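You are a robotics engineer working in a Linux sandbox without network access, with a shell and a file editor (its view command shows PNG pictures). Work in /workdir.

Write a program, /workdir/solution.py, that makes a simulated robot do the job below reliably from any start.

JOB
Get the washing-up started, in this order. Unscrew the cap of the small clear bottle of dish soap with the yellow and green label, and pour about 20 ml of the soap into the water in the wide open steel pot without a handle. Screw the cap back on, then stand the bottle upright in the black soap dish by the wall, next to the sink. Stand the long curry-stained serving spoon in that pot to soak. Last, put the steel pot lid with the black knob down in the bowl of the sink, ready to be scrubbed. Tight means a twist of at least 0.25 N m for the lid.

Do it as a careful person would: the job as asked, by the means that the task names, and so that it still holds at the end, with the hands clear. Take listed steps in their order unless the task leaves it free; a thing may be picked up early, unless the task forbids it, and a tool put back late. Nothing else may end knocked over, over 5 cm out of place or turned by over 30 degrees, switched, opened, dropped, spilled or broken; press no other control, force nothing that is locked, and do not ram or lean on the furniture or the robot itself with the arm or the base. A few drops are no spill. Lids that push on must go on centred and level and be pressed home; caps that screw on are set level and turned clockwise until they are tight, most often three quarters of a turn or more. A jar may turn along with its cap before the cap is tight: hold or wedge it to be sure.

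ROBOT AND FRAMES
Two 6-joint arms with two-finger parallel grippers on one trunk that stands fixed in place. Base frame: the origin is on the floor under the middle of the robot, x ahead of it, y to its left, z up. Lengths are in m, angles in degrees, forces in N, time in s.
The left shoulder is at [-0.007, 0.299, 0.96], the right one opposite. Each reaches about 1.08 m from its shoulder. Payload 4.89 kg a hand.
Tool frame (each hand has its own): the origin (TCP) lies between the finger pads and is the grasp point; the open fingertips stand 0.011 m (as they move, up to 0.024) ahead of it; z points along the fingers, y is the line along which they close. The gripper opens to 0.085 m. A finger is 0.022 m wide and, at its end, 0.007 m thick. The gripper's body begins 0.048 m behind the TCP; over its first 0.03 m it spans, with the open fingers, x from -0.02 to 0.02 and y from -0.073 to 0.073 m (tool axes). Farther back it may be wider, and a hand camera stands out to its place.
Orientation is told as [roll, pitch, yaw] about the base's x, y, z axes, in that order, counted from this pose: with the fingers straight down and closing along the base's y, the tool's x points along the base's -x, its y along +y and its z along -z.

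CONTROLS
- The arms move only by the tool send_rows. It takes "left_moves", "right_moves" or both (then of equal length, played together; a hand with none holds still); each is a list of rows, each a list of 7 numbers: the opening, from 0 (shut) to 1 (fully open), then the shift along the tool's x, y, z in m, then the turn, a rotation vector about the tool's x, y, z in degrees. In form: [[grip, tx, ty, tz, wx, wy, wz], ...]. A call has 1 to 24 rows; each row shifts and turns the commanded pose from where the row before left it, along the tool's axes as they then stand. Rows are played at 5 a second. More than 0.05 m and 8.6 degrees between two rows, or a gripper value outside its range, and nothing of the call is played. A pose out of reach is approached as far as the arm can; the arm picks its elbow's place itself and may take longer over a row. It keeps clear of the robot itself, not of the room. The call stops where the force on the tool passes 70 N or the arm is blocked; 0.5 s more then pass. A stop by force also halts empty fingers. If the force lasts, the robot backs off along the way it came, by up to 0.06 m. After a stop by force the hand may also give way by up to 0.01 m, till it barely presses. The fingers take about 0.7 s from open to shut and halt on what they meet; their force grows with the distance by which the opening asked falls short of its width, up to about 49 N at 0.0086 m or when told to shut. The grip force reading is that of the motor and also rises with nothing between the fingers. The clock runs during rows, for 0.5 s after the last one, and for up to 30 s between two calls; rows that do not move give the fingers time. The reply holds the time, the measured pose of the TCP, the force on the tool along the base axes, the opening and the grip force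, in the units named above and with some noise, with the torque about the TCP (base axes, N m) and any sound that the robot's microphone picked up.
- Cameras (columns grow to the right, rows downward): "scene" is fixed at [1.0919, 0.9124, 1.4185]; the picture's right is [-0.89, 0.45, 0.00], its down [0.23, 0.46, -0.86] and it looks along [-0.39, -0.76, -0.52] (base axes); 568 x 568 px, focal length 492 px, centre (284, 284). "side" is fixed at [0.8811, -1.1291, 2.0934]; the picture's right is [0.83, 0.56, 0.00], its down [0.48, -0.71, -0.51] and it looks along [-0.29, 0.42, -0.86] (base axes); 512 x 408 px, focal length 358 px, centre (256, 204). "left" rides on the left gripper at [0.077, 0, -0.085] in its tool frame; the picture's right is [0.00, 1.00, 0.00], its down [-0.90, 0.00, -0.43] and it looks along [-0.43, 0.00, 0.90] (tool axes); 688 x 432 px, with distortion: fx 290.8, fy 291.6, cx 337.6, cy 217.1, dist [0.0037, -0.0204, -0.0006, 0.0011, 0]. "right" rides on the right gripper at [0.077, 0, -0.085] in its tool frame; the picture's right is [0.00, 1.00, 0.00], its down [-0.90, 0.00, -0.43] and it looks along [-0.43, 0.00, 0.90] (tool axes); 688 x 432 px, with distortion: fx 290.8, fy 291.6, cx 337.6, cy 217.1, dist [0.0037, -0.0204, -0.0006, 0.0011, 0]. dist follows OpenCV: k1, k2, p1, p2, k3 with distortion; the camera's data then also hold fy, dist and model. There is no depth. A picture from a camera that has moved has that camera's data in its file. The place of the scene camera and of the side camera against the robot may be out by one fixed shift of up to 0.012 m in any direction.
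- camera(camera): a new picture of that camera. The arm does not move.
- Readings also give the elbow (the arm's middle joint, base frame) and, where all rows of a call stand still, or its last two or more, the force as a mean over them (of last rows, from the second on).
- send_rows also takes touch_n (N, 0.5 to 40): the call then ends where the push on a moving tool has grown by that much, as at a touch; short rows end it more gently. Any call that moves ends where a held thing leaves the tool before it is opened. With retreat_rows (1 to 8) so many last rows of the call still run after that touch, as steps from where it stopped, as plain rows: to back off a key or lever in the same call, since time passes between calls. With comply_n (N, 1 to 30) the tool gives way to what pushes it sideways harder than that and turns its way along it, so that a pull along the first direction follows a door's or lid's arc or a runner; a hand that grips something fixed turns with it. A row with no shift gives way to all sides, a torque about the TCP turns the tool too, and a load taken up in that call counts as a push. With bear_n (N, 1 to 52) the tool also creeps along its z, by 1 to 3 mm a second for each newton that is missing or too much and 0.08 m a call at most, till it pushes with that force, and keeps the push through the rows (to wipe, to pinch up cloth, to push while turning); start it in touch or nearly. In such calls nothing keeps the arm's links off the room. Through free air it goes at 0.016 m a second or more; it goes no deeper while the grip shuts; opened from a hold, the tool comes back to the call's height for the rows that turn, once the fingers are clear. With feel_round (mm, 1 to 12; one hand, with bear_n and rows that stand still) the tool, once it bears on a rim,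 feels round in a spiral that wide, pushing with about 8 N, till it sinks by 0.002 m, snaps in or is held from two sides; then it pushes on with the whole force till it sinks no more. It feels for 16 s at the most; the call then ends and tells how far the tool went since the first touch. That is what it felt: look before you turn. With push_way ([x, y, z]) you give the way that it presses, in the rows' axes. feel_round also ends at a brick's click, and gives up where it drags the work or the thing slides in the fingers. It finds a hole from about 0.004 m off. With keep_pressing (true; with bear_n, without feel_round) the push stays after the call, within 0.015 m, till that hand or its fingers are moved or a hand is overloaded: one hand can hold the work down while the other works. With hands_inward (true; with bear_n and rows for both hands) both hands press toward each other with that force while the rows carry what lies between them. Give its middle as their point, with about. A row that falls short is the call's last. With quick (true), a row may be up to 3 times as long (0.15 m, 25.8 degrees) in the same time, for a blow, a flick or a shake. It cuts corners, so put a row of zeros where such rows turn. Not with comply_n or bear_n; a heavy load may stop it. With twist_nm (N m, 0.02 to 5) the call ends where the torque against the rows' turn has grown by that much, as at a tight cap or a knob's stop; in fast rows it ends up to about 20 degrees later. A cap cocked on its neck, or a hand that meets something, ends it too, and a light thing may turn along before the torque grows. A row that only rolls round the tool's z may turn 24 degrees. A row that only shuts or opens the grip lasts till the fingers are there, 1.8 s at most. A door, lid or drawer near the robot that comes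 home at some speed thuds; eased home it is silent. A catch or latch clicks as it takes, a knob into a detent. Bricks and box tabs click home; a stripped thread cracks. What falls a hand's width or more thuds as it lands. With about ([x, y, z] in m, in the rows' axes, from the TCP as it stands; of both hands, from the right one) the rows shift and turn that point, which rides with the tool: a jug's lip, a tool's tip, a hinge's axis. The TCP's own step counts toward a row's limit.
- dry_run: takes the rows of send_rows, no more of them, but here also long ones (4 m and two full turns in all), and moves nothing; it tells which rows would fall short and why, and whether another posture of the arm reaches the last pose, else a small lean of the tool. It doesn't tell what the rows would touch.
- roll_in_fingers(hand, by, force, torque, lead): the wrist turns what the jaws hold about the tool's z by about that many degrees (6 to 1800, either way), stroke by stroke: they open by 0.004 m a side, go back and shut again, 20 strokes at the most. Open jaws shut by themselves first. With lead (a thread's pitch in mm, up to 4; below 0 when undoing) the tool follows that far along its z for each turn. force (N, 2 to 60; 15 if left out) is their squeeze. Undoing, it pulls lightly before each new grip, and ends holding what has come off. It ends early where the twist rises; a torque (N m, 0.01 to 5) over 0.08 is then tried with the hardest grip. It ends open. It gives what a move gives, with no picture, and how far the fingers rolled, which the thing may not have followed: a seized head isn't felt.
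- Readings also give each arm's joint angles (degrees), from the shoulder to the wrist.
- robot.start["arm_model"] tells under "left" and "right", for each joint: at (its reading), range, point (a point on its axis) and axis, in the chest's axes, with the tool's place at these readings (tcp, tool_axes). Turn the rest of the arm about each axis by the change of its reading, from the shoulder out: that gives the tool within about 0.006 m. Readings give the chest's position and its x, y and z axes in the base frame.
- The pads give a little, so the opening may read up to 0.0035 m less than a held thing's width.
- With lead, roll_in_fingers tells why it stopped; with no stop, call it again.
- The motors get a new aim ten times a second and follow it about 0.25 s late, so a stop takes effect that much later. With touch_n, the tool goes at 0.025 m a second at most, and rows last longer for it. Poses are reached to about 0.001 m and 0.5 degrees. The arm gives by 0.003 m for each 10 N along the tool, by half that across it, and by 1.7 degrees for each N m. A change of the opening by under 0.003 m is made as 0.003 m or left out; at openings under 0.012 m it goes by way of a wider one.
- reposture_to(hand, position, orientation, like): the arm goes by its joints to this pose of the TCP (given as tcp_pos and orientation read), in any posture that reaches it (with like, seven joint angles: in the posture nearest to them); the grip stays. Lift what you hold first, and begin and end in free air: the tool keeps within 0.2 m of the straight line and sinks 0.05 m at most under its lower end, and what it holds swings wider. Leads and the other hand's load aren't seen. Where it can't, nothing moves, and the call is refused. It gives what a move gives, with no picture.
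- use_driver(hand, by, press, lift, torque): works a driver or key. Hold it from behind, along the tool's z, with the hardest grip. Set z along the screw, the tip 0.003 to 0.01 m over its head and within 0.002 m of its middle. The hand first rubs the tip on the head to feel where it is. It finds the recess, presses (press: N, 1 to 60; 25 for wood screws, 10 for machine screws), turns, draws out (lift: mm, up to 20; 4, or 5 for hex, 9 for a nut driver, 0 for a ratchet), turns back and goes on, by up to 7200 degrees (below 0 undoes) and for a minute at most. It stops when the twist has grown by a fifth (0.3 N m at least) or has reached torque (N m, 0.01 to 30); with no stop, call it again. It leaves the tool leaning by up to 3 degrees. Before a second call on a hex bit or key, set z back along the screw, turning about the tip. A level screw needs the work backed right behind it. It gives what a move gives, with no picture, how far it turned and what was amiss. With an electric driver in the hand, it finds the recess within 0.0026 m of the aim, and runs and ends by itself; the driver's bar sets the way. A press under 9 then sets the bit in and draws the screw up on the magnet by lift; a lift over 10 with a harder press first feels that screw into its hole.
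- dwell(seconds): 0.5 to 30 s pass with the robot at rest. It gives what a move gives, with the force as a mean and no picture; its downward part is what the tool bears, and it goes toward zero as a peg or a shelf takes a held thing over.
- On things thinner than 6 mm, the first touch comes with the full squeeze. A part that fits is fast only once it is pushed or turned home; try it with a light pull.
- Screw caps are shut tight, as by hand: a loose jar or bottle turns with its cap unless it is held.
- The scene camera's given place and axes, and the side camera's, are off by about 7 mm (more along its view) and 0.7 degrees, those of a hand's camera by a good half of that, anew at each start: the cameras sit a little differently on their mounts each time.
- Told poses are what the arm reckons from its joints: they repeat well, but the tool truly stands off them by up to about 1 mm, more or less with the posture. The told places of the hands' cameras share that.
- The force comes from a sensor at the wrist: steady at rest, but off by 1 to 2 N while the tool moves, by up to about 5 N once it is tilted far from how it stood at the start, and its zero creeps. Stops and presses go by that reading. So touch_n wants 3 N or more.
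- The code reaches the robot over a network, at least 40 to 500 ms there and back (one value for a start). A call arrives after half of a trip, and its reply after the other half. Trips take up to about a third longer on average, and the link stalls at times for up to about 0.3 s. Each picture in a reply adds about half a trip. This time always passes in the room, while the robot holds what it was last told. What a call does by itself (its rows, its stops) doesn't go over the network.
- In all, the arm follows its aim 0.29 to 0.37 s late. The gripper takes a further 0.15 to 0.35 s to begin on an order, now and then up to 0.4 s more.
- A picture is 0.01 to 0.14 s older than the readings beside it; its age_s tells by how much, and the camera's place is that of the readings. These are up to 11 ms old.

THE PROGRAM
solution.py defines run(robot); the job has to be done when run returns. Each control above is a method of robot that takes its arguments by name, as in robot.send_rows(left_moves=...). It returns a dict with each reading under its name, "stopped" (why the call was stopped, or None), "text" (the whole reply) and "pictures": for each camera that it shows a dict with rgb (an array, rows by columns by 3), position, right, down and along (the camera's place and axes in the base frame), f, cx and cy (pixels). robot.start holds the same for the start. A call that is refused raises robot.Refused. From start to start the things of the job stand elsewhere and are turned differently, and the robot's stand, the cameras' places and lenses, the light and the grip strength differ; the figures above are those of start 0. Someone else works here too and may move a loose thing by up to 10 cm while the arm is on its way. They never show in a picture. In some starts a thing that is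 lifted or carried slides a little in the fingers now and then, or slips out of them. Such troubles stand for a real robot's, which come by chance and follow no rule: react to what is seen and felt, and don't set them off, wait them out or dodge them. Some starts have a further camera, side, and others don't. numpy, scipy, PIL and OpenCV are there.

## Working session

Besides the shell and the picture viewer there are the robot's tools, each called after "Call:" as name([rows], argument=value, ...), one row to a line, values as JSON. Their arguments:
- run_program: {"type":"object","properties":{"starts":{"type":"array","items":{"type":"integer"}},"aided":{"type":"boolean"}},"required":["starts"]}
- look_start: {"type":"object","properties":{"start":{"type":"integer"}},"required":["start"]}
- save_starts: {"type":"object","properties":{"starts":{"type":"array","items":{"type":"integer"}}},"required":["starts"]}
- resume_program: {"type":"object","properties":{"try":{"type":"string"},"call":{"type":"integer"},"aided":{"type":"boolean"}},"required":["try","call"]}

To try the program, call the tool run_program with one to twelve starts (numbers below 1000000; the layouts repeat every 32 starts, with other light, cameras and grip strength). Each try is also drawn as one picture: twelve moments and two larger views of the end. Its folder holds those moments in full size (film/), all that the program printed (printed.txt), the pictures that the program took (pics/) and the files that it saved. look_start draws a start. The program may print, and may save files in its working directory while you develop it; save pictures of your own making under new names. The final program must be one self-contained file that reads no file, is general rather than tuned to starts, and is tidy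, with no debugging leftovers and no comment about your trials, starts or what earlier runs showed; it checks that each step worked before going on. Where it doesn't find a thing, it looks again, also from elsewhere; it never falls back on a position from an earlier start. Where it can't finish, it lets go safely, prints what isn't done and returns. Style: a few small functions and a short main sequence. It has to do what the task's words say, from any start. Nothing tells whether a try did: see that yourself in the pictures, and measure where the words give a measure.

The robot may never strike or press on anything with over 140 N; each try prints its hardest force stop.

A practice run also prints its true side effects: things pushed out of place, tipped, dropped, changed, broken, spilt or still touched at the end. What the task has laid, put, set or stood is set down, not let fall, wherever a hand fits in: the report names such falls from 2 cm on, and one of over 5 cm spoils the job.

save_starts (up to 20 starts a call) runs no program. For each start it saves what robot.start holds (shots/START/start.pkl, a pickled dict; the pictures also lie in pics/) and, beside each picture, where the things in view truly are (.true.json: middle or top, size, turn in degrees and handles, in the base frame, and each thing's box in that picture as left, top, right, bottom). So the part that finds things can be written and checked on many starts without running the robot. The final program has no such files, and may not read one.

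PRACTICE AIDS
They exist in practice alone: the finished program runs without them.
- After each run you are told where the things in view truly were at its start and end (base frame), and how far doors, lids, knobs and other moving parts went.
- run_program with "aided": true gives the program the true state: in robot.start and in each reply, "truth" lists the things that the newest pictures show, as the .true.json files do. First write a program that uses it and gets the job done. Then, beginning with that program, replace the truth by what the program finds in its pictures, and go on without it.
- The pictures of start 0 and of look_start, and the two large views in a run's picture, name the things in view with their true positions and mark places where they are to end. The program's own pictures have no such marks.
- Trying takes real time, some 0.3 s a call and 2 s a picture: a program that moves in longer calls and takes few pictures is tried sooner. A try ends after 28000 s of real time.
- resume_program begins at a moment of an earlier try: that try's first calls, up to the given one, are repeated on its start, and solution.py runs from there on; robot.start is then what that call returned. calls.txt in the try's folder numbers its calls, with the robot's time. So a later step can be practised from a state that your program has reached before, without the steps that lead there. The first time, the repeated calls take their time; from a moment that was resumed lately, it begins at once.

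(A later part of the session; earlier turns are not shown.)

```bash
cd /workdir/dev; cat a2.py
```

```text
"""Start the washing-up: soap into the pot, bottle into its dish, spoon into the pot, lid into the sink.

Things are found in the hand cameras' pictures by fitting their outlines. Lengths are in m, angles in degrees.
"""
from collections import namedtuple

import cv2
import numpy as np
from scipy.ndimage import map_coordinates
from scipy.spatial.transform import Rotation

UP = np.array([0.0, 0.0, 1.0])
FINGERS_DOWN = np.diag([-1.0, 1.0, -1.0])
OPEN = 0.085
COUNTER = 0.85
CAP_GRIP = COUNTER + 0.158
KNOB_GRIP = COUNTER + 0.055
POT_RIM = COUNTER + 0.105
SINK_DEPTH = 0.17
BENCH = np.array([0.71, -0.28, COUNTER])  # free spot where both hands can work on the bottle
DOSE = 20.0  # ml
ML_PER_M = 1710.0  # inner cross-section of the bottle


class Trouble(Exception):
    """A step cannot be finished."""


class Slipped(Trouble):
    """The thing in the hand is lost."""


# ---------------------------------------------------------------- geometry

def rot(vector):
    return Rotation.from_rotvec(vector, degrees=True).as_matrix()


def rotvec(matrix):
    return Rotation.from_matrix(matrix).as_rotvec(degrees=True)


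def heading(azimuth):
    return rot(azimuth * UP)[:, 0]


def tool(azimuth, dip=90):
    """Tool axes with the fingers pointing that way and dipping below the horizontal."""
    return rot(azimuth * UP) @ rot([0, dip - 90, 0]) @ FINGERS_DOWN


def at(place, height):
    return np.array([place[0], place[1], height])


def apart(a, b):
    return np.hypot(a[0] - b[0], a[1] - b[1])


def wrap(angle):
    return (angle + 180) % 360 - 180


# ---------------------------------------------------------------- what things look like
# An edge is two rows of points, just inside and just outside an outline, in the thing's own frame, with the
# weights on log RGB that should read higher inside. Differences of logs do not depend on light or colour cast.

Edge = namedtuple("Edge", "inside outside colour gain", defaults=[1.0])
Shape = namedtuple("Shape", "name edges step sure turn_step views", defaults=[0, ()])
BLUE, LIME, TEAL, DARK = np.array([[-1, 0, 1], [-2, 3, -1], [-1, 1, 0], [-1 / 3] * 3])


def oval(a, b, z, gap, arc=(0, 360), count=24, x=0.0):
    t = np.radians(arc[0] + (np.arange(count) + 0.5) * (arc[1] - arc[0]) / count)
    return np.array([np.c_[x + (a + g) * np.cos(t), (b + g) * np.sin(t), np.full(count, z)] for g in (-gap, gap)])


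def line(start, end, outward, count=6):
    return np.array([np.linspace(start, end, count) + sign * np.array(outward) for sign in (-1, 1)])


def flanks(start, end, gap, count=6):
    left = line(start, end, [0, gap, 0], count)
    return np.hstack([left, left * [1, -1, 1]])


def border(corners, z, gap, count):
    corners = [at(corner, z) for corner in corners]
    sides = zip(corners, corners[1:] + corners[:1])
    return np.hstack([line(a, b, gap * np.cross(b - a, UP) / apart(a, b), count) for a, b in sides])


def stripe(inside, outside, colour):
    """The edge for a thin line that stands out from both of its sides."""
    return Edge(np.vstack([(inside + outside) / 2] * 2), np.vstack([inside, outside]), colour)


CAP_EDGE = Edge(*np.hstack([oval(0.0145, 0.0145, 0.163, 0.0025, (-110, 110), 16),
                            oval(0.0145, 0.0145, 0.142, 0.0025, (110, 250), 8),
                            flanks([0, 0.0145, 0.144], [0, 0.0145, 0.156], 0.0025, 3)]), [-6, 0, 7])
BODY_EDGE = Edge(*flanks([0, 0.027, 0.015], [0, 0.027, 0.085], 0.015), 3 * LIME, 1.2)
KNOB_EDGE = Edge(*oval(0.0195, 0.0195, 0.052, 0.004, (-120, 120)), 2 * DARK)
DISH_OUTLINE = [(0.153, -0.057), (0.135, 0.0), (0.142, 0.033), (0.06, 0.085), (-0.025, 0.106), (-0.085, 0.086),
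                (-0.13, 0.03), (-0.15, -0.055), (-0.1, -0.078), (0.03, -0.082)]
SINK_OUTLINE = [(0.228, -0.202), (0.228, 0.202), (-0.228, 0.202), (-0.228, -0.202)]

# Shapes without a turn step are round and always face the camera. Views are the spots that a search looks at.
BOTTLE = Shape("soap bottle", [CAP_EDGE, BODY_EDGE], 0.003, 0.62,
               views=[(0.77, -0.08), (0.87, 0.07), (0.87, -0.22), (0.68, 0.06), (0.68, -0.24)])
POT = Shape("pot", [Edge(*oval(0.101, 0.101, 0.105, 0.005, count=48), 12 * BLUE)], 0.005, 0.5,
            views=[(0.78, 0.15), (0.74, 0.03), (0.8, 0.28)])
SPOON = Shape("spoon", [Edge(*oval(0.04, 0.028, 0.018, 0.006, count=16, x=0.095), -4 * BLUE - DARK),
                        Edge(*flanks([-0.115, 0.008, 0.002], [0.04, 0.006, 0.021], 0.006, 10), 12 * BLUE)],
              0.008, 0.58, 4, [(0.76, 0.46), (0.76, 0.3), (0.76, 0.62)])
LID = Shape("pot lid", [KNOB_EDGE, Edge(*oval(0.108, 0.108, 0.004, 0.007, count=48), 12 * BLUE, 1.5)], 0.004, 0.62,
            views=[(0.63, -0.93), (0.5, -0.96), (0.74, -0.98), (0.62, -0.78)])
DISH = Shape("soap dish", [Edge(*border(DISH_OUTLINE, 0.05, 0.01, 4), 1.5 * DARK)], 0.008, 0.62, 4,
             [(0.56, -1.22), (0.48, -1.17), (0.62, -1.17)])
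SINK = Shape("sink", [stripe(*border(SINK_OUTLINE, 0.0, 0.014, 10), 2 * DARK)], 0.004, 0.55, 4,
             [(0.16, -0.93), (0.25, -0.93), (0.16, -0.85)])
LABEL = Shape("label", [Edge(*[oval(0.029, 0.0215, z, 0, (182, 240), 10)[0] for z in (0.011, 0.007)], 1.5 * TEAL),
                        Edge(*np.hstack([line([-0.029, 0, 0.013], [-0.029, 0, 0.027], [0, 0.0015, 0]),
                                         line([-0.004, -0.0192, 0.013], [-0.004, -0.0192, 0.024], [0, -0.002, 0])]),
                             1.5 * TEAL)], 0.002, 0.45, 4)
SOAP = Shape("soap", [Edge(*oval(0.0275, 0.02, 0.0, 0.003, (25, 160)), [0, 2, -1])], 0.001, 0.3, 4)
COLLAR = Shape("neck", [stripe(*oval(0.0127, 0.0127, 0.139, 0.003), [-3, 0, 5])], 0.001, 0.55)
SOAKING = Shape("spoon", [Edge(*oval(0.028, 0.028, 0.025, 0.011), -4 * BLUE)], 0.006, 0.52)
KNOB = Shape("pot lid", [KNOB_EDGE], 0.004, 0.7)


class View:
    """A picture in which shapes are looked for. A pose is [x, y, z, turn] of a thing's foot."""

    def __init__(self, picture):
        lens = np.array([[picture["f"], 0, picture["cx"]], [0, picture["fy"], picture["cy"]], [0, 0, 1.0]])
        rgb = cv2.undistort(np.float32(picture["rgb"]) + 8, lens, np.array(picture["dist"], float))
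        self.colours = np.log(cv2.GaussianBlur(np.where(rgb < 7, np.nan, rgb), (0, 0), 0.8))
        self.eye = np.array(picture["position"])
        self.matrix = lens @ np.array([picture["right"], picture["down"], picture["along"]])

    def sample(self, colour, poses, points):
        x, y, z, turn = np.atleast_2d(poses).T[..., None]
        flat = x + 1j * y + np.exp(1j * np.radians(turn)) * (points[:, 0] + 1j * points[:, 1])
        rays = np.stack([flat.real, flat.imag, z + points[:, 2]], -1) - self.eye
        u, v, depth = np.moveaxis(rays @ self.matrix.T, -1, 0)
        depth = np.maximum(depth, 1e-3)
        return map_coordinates(self.colours @ np.float32(colour), [v / depth, u / depth], order=1, cval=np.nan)

    def score(self, shape, poses):
        """Near 1 where every edge of the shape shows its contrast all along."""
        scores = []
        for edge in shape.edges:
            contrast = self.sample(edge.colour, poses, edge.inside) - self.sample(edge.colour, poses, edge.outside)
            scores.append(np.minimum(1, edge.gain * np.nan_to_num(np.tanh(contrast)).mean(1)))
        return (np.mean(scores, 0) + np.min(scores, 0)) / 2

    def fit(self, shape, pose, span):
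        """The best pose within span of the given one, on a coarse and then a fine grid, and its score."""
        step = np.array([shape.step] * 3 + [shape.turn_step or 360])
        for _ in range(2):
            ticks = [middle + size * np.arange(-(half // size), half // size + 1)
                     for middle, half, size in zip(pose, span, step)]
            poses = np.stack(np.meshgrid(*ticks), -1).reshape(-1, 4)
            if not shape.turn_step:
                poses[:, 3] = np.degrees(np.arctan2(poses[:, 1] - self.eye[1], poses[:, 0] - self.eye[0]))
            scores = np.concatenate([self.score(shape, some) for some in np.array_split(poses, 1 + len(poses) // 20000)])
            pose, span, step = poses[scores.argmax()], np.minimum(span, 2 * step), step / 4
        return np.average(poses, 0, np.maximum(scores - scores.max() + 0.05, 0)), scores.max()

    def find(self, shape, near, reach, turning=0, floor=COUNTER):
        """The pose of the shape within reach of a place, or None."""
        pose, score = self.fit(shape, [*at(near, floor), near[3] if turning and len(near) > 3 else 0],
                               [reach, reach, 0, turning])
        return pose if score >= shape.sure else None

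    def label_turn(self, bottle):
        """How far the bottle is turned from showing its narrow end, with the label on the right half."""
        across = np.arange(-0.04, 0.04, 0.0005)
        patch = np.array([[-0.02, y, z] for z in np.arange(0.008, 0.034, 0.003) for y in across])
        pose = [*at(bottle, COUNTER), 0]
        teal = across[(self.sample(TEAL, pose, patch).reshape(-1, len(across)) > 0.6).any(0)]
        if len(teal) < 4:
            return 90.0
        turn = np.degrees(np.arcsin(np.clip((0.0155 - 0.0005 * len(teal)) / 0.03, -1, 1)))
        ends = np.percentile(teal, [5, 95]) + [-0.006, 0.006]
        beside = np.array([[-0.02, y, z] for y in ends for z in np.linspace(0.008, 0.02, 8)])
        right, left = self.sample(LIME, pose, beside).reshape(2, -1).mean(1)
        return turn if left > right else wrap(180 - turn)


# ---------------------------------------------------------------- the arms

class Hand:
    """One arm, moved by poses in the base frame."""

    def __init__(self, robot, side, readings):
        self.robot, self.side, self.readings = robot, side, readings
        self.mirror = 1 if side == "left" else -1
        self.shoulder = np.add(robot.start["arm_model"][side]["point"][0], robot.start["chest position"])
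        self.opening = OPEN

    @property
    def pos(self):
        return np.array(self.readings[self.side + "_tcp_pos"])

    @property
    def axes(self):
        angles = self.readings[self.side + "_orientation"]
        return Rotation.from_euler("xyz", angles, degrees=True).as_matrix() @ FINGERS_DOWN

    @property
    def width(self):
        return self.readings[self.side + "_width"]

    def call(self, control, **arguments):
        """Use a control and tell why it stopped, if it did."""
        reply = getattr(self.robot, control)(**arguments)
        self.readings.update(reply)
        if "left the tool" in (reply["stopped"] or ""):
            raise Slipped(f"the {self.side} hand lost what it held")
        return reply["stopped"] or ""

    def look(self):
        return View(self.robot.camera(camera=self.side)["pictures"][self.side])

    def send(self, rows, **options):
        for first in range(0, len(rows), 24):
            moves = [[self.opening / OPEN, *map(float, row)] for row in rows[first:first + 24]]
            stopped = self.call("send_rows", **{self.side + "_moves": moves}, **options)
            if stopped and not options:
                raise Trouble(f"the {self.side} hand was {stopped}")
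            if stopped:
                return True
        return False

    def follow(self, goals, step=0.04, **options):
        """Go through (position, axes) goals, turning the wrist the way that stays in its range. True on a stop."""
        path = [(self.pos, self.axes)]
        for goal, goal_axes in goals:
            point, axes = path[-1]
            swing = self.azimuth(goal, goal_axes) - self.azimuth(point, axes)
            tilt = rotvec(axes.T @ rot(-swing * UP) @ goal_axes)
            count = int(max(np.linalg.norm(goal - point) / step, (abs(swing) + np.linalg.norm(tilt)) / 8)) + 1
            path += [(point + t * (goal - point), rot(t * swing * UP) @ axes @ rot(t * tilt))
                     for t in np.arange(1, count + 1) / count]
        rows = [[*(a.T @ (q - p)), *rotvec(a.T @ b)] for (p, a), (q, b) in zip(path, path[1:])]
        stopped = self.send(rows, **options)
        if not stopped and np.linalg.norm(self.pos - path[-1][0]) > 0.015:
            raise Trouble(f"the {self.side} hand cannot reach {path[-1][0].round(2)}")
        return stopped

    def move(self, point, axes=None, **options):
        return self.follow([(point, self.axes if axes is None else axes)], **options)

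    def grip(self, opening):
        self.opening = opening
        self.send([[0] * 6])
        return self.width

    def lower(self, height, step=0.002):
        """Sink at most to that height. True if something bears the hand's load, felt twice at the same place."""
        felt = np.inf
        while self.move(at(self.pos, height), step=step, touch_n=3):
            if felt - self.pos[2] < 0.002:
                return True
            felt = self.pos[2]
        return False

    def release(self, opening=OPEN, back=0.08):
        self.grip(opening)
        self.move(self.pos - back * self.axes[:, 2], step=0.025)

    def bearing(self, point):
        """The direction of the arm's plane when it reaches for the point."""
        x, y = point[:2] - self.shoulder[:2]
        return np.degrees(np.arctan2(y, x) + self.mirror * np.arcsin(0.134 / np.hypot(x, y)))

    def azimuth(self, point, axes):
        """The tool's turn about the vertical, within half a turn of the arm's bearing."""
        quaternion, bearing = Rotation.from_matrix(axes @ FINGERS_DOWN).as_quat(), self.bearing(point)
        return bearing + wrap(2 * np.degrees(np.arctan2(quaternion[2], quaternion[3])) - bearing)

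    def stretch(self, point, axes):
        """The distance that upper arm and forearm have to span for a pose."""
        wrist = point - 0.242 * axes[:, 2]
        sideways = heading(self.bearing(wrist) + 90)
        link = np.cross(axes[:, 2], sideways)
        return np.linalg.norm(wrist + 0.134 * self.mirror * sideways - 0.1 * link / np.linalg.norm(link) - self.shoulder)

    def lean(self, point, back=0.0, azimuth=None):
        """The most upright axes with which the arm reaches the point, or that far back from it along the tool."""
        bearing = self.bearing(point)
        upright = tool(bearing if azimuth is None else bearing + np.clip(wrap(azimuth - bearing), -171, 171))
        for angle in range(0, 70, 5):
            axes = rot(-angle * heading(bearing + 90)) @ upright
            if self.stretch(point - back * axes[:, 2], axes) < 0.795:
                break
        return axes

    def face(self, spot, distance=0.37):
        """Look at a spot of the worktop from above."""
        spot = at(spot, COUNTER)
        axes = self.lean(spot, distance)
        self.move(spot - distance * axes[:, 2], axes)
        return self.look()

    def park(self):
        self.move(np.array([0.55, 0.5 * self.mirror, 1.2]), tool(0))


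# ---------------------------------------------------------------- finding, taking and setting down

def sightings(hand, shape, hint=None):
    """Look for a thing from one view after another and yield its pose whenever it shows."""
    for spot in ([] if hint is None else [hint, hint]) + 2 * shape.views:
        pose = hand.face(spot).find(shape, spot[:2], 0.27, 180 if shape is SPOON else 0)
        if pose is not None:
            yield pose
    raise Trouble(f"the {shape.name} could not be found or taken")


def locate(hand, shape):
    """The pose of a thing, once two looks agree on it."""
    for pose in sightings(hand, shape):
        again = hand.face(pose, 0.3).find(shape, pose, 0.12) if shape is POT else pose
        if again is not None and apart(again, pose) < 0.03:
            return again


def close_in(hand, shape, pose, grasp, stops):
    """Come down on a thing, looking again at every stop. False if it has gone or something is in the way."""
    for distance in stops + [None]:
        point, azimuth = grasp(pose)
        axes = hand.lean(point + 0.07 * UP, azimuth=azimuth)
        if distance == stops[0]:
            hand.move(point - distance * axes[:, 2], axes)
        elif hand.move(point - (distance or 0) * axes[:, 2], axes, step=0.005, touch_n=5):
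            return False
        if distance is None:
            return True
        before, pose = pose, hand.look().find(shape, pose, 0.12, 30 if shape.turn_step else 0)
        if pose is None or (distance != stops[0] and apart(pose, before) > 0.015):
            return False


def take(hand, shape, grasp, stops, widths, opening=OPEN, hint=None, axes_for=None):
    """Find a thing and shut the fingers on it."""
    for pose in sightings(hand, shape, hint):
        hand.opening = opening
        if close_in(hand, shape, pose, grasp, stops):
            if axes_for:
                hand.move(hand.pos, axes_for(hand.pos))
            if widths[0] < hand.grip(0) < widths[1]:
                return
        hand.release(opening)
        hand.opening = OPEN


def set_down(hand, point, axes=None):
    """Lower the load until it rests, at about the given position of the tool."""
    hand.move(point + 0.022 * UP, axes, step=0.025)
    if not hand.lower(point[2] - 0.014):
        raise Slipped(f"the {hand.side} hand felt nothing where its load should stand")


def persist(hand, step, *arguments):
    """Run a step anew whenever its load slips from the hand."""
    for _ in range(3):
        try:
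            return step(*arguments)
        except Slipped:
            hand.release()
    return step(*arguments)


def carry(hand, goal, lift):
    """Lift the load, swing it over the goal with the arm's own turn, and return the tool's axes there."""
    point, axes = hand.pos, hand.axes
    turned = rot((hand.bearing(goal) - hand.bearing(point)) * UP) @ axes
    hand.move(point + lift * UP, step=0.015)
    hand.move(at(goal, point[2] + lift), turned, step=0.03)


# ---------------------------------------------------------------- the bottle

def take_cap(hand, goal, lift, hint=None):
    """Grip the bottle by its cap, leaning as far as it takes to reach both it and the goal."""
    def axes_for(point):
        there = hand.lean(at(goal, CAP_GRIP + lift))
        there = rot((hand.bearing(point) - hand.bearing(goal)) * UP) @ there
        return max(there, hand.lean(point + lift * UP), key=lambda axes: axes[2, 2])
    take(hand, BOTTLE, lambda pose: (at(pose, CAP_GRIP), None), [0.11, 0.04, 0.0], (0.026, 0.032),
         hint=hint, axes_for=axes_for)


def bring_bottle(hand, goal, lift, hint=None):
    take_cap(hand, goal, lift, hint)
    carry(hand, goal, lift)
    set_down(hand, at(goal, CAP_GRIP))


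SIDE_GRIP = tool(0, 30)


def stand_off(left, bottle, back=0.06):
    """Hold the open left hand a little short of the bottle and look at it."""
    left.move(at(bottle, COUNTER + 0.085) - back * SIDE_GRIP[:, 2], SIDE_GRIP, step=0.025)
    return left.look()


def square_up(left, right, hint):
    """Stand the bottle on the bench spot, narrow end to the left hand, the right hand centred on its cap."""
    left.park()
    bring_bottle(right, BENCH, 0.06, hint)
    left.follow([(BENCH + [-0.15, 0.3, 0.3], tool(0, 50)), (BENCH + [-0.113, 0, 0.21], SIDE_GRIP)])
    turn = stand_off(left, BENCH).label_turn(BENCH)
    right.grip(OPEN)
    right.move(at(BENCH, CAP_GRIP + 0.002), tool(np.copysign(90, turn)))
    if not 0.026 < right.grip(0) < 0.032:
        raise Slipped("the cap is not between the fingers")
    for _ in range(6):
        right.move(at(BENCH, CAP_GRIP + 0.006), rot(-turn * UP) @ right.axes)
        turn = left.look().label_turn(BENCH)
        if abs(turn) < 4 and right.lower(CAP_GRIP - 0.01, 0.001):
            return
    raise Trouble("the bottle could not be turned toward the left hand")


def gauge(left, near):
    """Where the left camera sees the bottle standing, and how many ml of soap it sees in it."""
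    for back in (0.06, 0.09, 0.075, 0.12):
        view = stand_off(left, near, back)
        bottle = view.find(LABEL, near[:2], 0.11, 28)
        if bottle is not None:
            surface, score = view.fit(SOAP, bottle + [0, 0, 0.04, 0], [0, 0.003, 0.037, 0])
            if score >= SOAP.sure:
                return bottle, ML_PER_M * (surface[2] - COUNTER)
    raise Trouble("the soap's level cannot be seen")


def hold_body(left, bottle):
    if left.move(at(bottle, COUNTER + 0.085), step=0.005, touch_n=5) or not 0.038 < left.grip(0.03) < 0.047:
        raise Trouble("the left hand could not grip the bottle")


def unscrew(right):
    """Take the cap off. Returns the tool's position as it came free, and where the neck shows from above that."""
    for force in (30, 45, 60):
        if "come off" in right.call("roll_in_fingers", hand="right", by=-900, force=force, lead=-3):
            right.opening, free = 0.0, right.pos
            right.move(free + 0.03 * UP, step=0.008)
            return free, see_neck(right, free)
    raise Trouble("the cap does not come off")


def see_neck(right, free):
    for rise in (0.05, 0.06, 0.08):
        right.move(free + rise * UP, tool(0))
        neck = right.look().find(COLLAR, free, 0.03)
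        if neck is not None:
            return neck
    raise Trouble("the bottle's open neck cannot be seen")


def screw_on(right, free, neck):
    """Seat the cap on the neck, turn it home and try it with a twist."""
    for _ in range(3):
        seat = free + at(see_neck(right, free) - neck, 0)
        right.move(seat + 0.025 * UP, step=0.01)
        right.move(seat - 0.016 * UP, step=0.0015, touch_n=3)
        if right.pos[2] > seat[2]:
            right.send([[0] * 6] * 3, bear_n=6, feel_round=4)
        if right.pos[2] < seat[2] + 0.006:
            break
    else:
        raise Trouble("the cap does not go onto the neck")
    for _ in range(3):
        right.grip(0.045)
        right.move(at(right.pos, CAP_GRIP + 0.003), tool(0))
        right.call("roll_in_fingers", hand="right", by=900, force=20, lead=3, torque=0.45)
        right.grip(0.045)
        right.move(at(right.pos, CAP_GRIP + 0.002), tool(0))
        right.grip(0)
        if right.send([[0, 0, 0, 0, 0, 2]] * 10, twist_nm=0.3):
            return right.release()
    raise Trouble("the cap does not get tight")


def pour_pose(pot, tilt):
    """The left hand's pose that tips the bottle sideways, its mouth ending over the middle of the pot."""
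    part = min(tilt, 90) / 90
    return at(pot, POT_RIM + 0.12 - 0.04 * part) - [0, 0.075, 0], rot([-tilt, 0, 0]) @ tool(20 * part, 30)


def pour(left, right, pot, tilt, seconds):
    """Carry the open bottle to the pot, tip it for a while and stand it back on the bench spot."""
    home = left.pos
    left.move(at(home, POT_RIM + 0.12), step=0.015)
    left.move(*pour_pose(pot, 0), step=0.03)
    left.follow([pour_pose(pot, t) for t in np.linspace(0, 60, 9)[1:]])
    right.look()
    left.look()
    left.follow([pour_pose(pot, t) for t in np.linspace(60, tilt, 9)[1:]])
    left.call("dwell", seconds=seconds)
    right.look()
    left.follow([pour_pose(pot, t) for t in np.linspace(tilt, 0, 17)[1:]])
    left.call("dwell", seconds=4)
    left.move(at(home, POT_RIM + 0.12), step=0.03)
    set_down(left, home)
    left.grip(OPEN)


def add_soap(left, right):
    pot = locate(left, POT)
    left.park()
    bottle = next(sightings(right, BOTTLE))
    if apart(bottle, right.shoulder) > max(1.0, apart(bottle, left.shoulder)):
        right.park()
        spot = BENCH + [0, 0.1, 0]
        persist(left, bring_bottle, left, spot, 0.12, bottle)
        left.release()
        bottle = spot
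    persist(right, square_up, left, right, bottle)
    seen, full = gauge(left, BENCH)
    bottle, bias = BENCH, BENCH - seen[:3]
    hold_body(left, bottle)
    free, neck = unscrew(right)
    right.move(free + [-0.04, -0.12, 0.2], tool(40, 70))
    dose(left, right, pot, full, bias)
    right.move(free + [-0.02, -0.05, 0.12], tool(0))
    screw_on(right, free, neck)
    left.release()
    left.follow([(BENCH + [-0.113, 0, 0.23], SIDE_GRIP), (BENCH + [-0.15, 0.3, 0.3], tool(0, 50))])
    left.park()


def stand_bottle(right):
    spot = locate(right, DISH)[:3] + [-0.05, 0.008, 0]
    take_cap(right, spot, 0.08, BENCH)
    carry(right, spot, 0.08)
    right.look()
    set_down(right, at(spot, CAP_GRIP + 0.004))
    right.release()
    right.move(right.pos + 0.06 * UP)
    if right.face(spot).find(BOTTLE, spot, 0.04) is None:
        print("! the bottle does not show standing in the dish")


# ---------------------------------------------------------------- the spoon and the pot lid

def soak_spoon(left):
    pot = locate(left, POT)
    take(left, SPOON, lambda pose: (at(pose, 0.877) + 0.015 * heading(pose[3]), pose[3]), [0.125, 0.028],
         (0.0012, 0.016), 0.05)
    side = np.sign(left.azimuth(left.pos, left.axes) - left.bearing(left.pos))
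    azimuth = left.bearing(pot) + 125 * side
    axes = tool(azimuth, 127)
    rest = at(pot, COUNTER + 0.005) + 0.055 * heading(azimuth) + 0.119 * axes[:, 0] - 0.01 * axes[:, 2]
    left.move(at(left.pos, 1.06), step=0.015)
    left.move(rest + 0.135 * UP, axes, step=0.03)
    left.look()
    set_down(left, rest)
    left.release(0.035)
    left.opening = OPEN
    left.move(left.pos + 0.1 * UP)
    if left.face(pot, 0.33).find(SOAKING, pot, 0.07) is None:
        print("! the spoon does not show in the pot")
    left.park()


def sink_lid(right):
    sink = locate(right, SINK)[:3] + [0, 0.008, 0]
    take(right, LID, lambda pose: (at(pose, KNOB_GRIP), None), [0.11, 0.03], (0.035, 0.043))
    carry(right, sink, 0.07)
    set_down(right, at(sink, KNOB_GRIP - SINK_DEPTH))
    right.grip(OPEN)
    right.move(right.pos + 0.15 * UP)
    if right.look().find(KNOB, sink, 0.05, floor=COUNTER - SINK_DEPTH) is None:
        print("! the lid does not show in the sink")
    right.move(right.pos + [0.1, 0.15, 0.2])


def run(robot):
    readings = dict(robot.start)
    left, right = Hand(robot, "left", readings), Hand(robot, "right", readings)
    add_soap(left, right)
    persist(right, stand_bottle, right)
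    persist(left, soak_spoon, left)
    persist(right, sink_lid, right)
```

```bash
cd /workdir/dev; cat x1.py rec.py build.sh; ls; ls ../runs
```

```text
def dose(left, right, pot, full, bias):
    import random
    rng = random.Random(int(abs(pot[0]) * 1e7))
    tilt = rng.choice([104, 110, 116, 122]); now = full; msg = '! full %.1f tilt %d:' % (full, tilt)
    for k in range(3):
        if k == 1: right.move(at(pot, 1.27) + [-0.1, -0.36, 0], tool(30, 75))
        if k == 2: right.move(at(pot, 1.22) + [-0.02, -0.4, 0], tool(85, 70))
        s = rng.choice([0.5, 1.5, 3])
        if k == 2: s = 4
        pour(left, right, pot, tilt, s)
        if k: right.move(BENCH + [-0.04, -0.12, 0.37], tool(40, 70))
        seen, a = gauge(left, BENCH)
        left.call('dwell', seconds=12); seen, b = gauge(left, BENCH)
        msg += ' %.1fs %.1f(%.1f)' % (s, now - b, b - a); now = b
        hold_body(left, seen[:3] + bias)
        if now < 11: break
    print(msg)


# ---- development recorder (not part of the final program)
import pickle as _pickle, time as _time, sys as _sys, traceback as _tb
np.set_printoptions(precision=4, suppress=True, linewidth=170)
def _stack(n=2):
    fr = _sys._getframe(n); st = []
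    while fr and len(st) < 9 and fr.f_code.co_name != 'run': st.append(fr.f_code.co_name); fr = fr.f_back
    return st
class _Rec:
    def __init__(s, robot):
        s._r = robot; s.start = robot.start; s.Refused = robot.Refused; s.log = []
    def __getattr__(s, name):
        def f(**k):
            r = getattr(s._r, name)(**k); st = _stack()
            e = {a: b for a, b in r.items() if a != 'pictures'}
            e.update(call=name, args=k, stack=st, wall=_time.time()); s.log.append(e)
            tag = '<'.join(x for x in st if x not in ('look', 'call', 'send', 'follow', 'move', 'persist'))
            if name == 'camera': print('PIC', len(s.log), k['camera'], tag)
            if r['stopped']: print('  stop', len(s.log), r.get('clock'), tag, r['stopped'][:75], r.get('left_tcp_pos'), r.get('right_tcp_pos'))
            return r
        return f
_fit = View.fit
def _fit_logged(self, shape, pose, span):
    p, sc = _fit(self, shape, pose, span); print('  fit', shape.name, p, round(float(sc), 2), 'LOW' if sc < shape.sure else ''); return p, sc
View.fit = _fit_logged
_lt = View.label_turn
def _lt_logged(self, b):
    t = _lt(self, b); print('  turn', round(float(t), 1)); return t
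View.label_turn = _lt_logged
_run = run
def run(robot):
    rec = _Rec(robot); out = _sys.stdout
    class Tee:
        def write(s, t):
            open('log.txt', 'a').write(t)
            if t.startswith('!') or 'Not done' in t: out.write(t + '\n')
        def flush(s): pass
    _sys.stdout = Tee()
    try: _run(rec)
    except Exception as e: print(_tb.format_exc()); print('!%r in %s' % (e, [f.name for f in _tb.extract_tb(e.__traceback__)][2:]))
    finally:
        _sys.stdout = out; _pickle.dump(rec.log, open('log.pkl', 'wb'))
#!/bin/bash
cd /workdir/dev; cat "$@" > /workdir/solution.py
a1.py
a2.py
build.sh
cam.py
e1.py
e2.py
e3.py
e4.py
e5.py
kin.py
lay.py
lib.py
mont.py
moved.py
pic.py
rec.py
slide.py
t1.py
t2.py
t3.py
t4.py
t5.py
t6.py
t7.py
v1.py
x1.py
003_start0
004_start0
005_start0
006_start0
007_start1
007_start10
007_start13
007_start15
007_start2
007_start3
007_start5
007_start7
008_start0
008_start12
008_start14
008_start17
008_start19
008_start23
008_start26
008_start3
008_start30
008_start5
008_start6
008_start9
```

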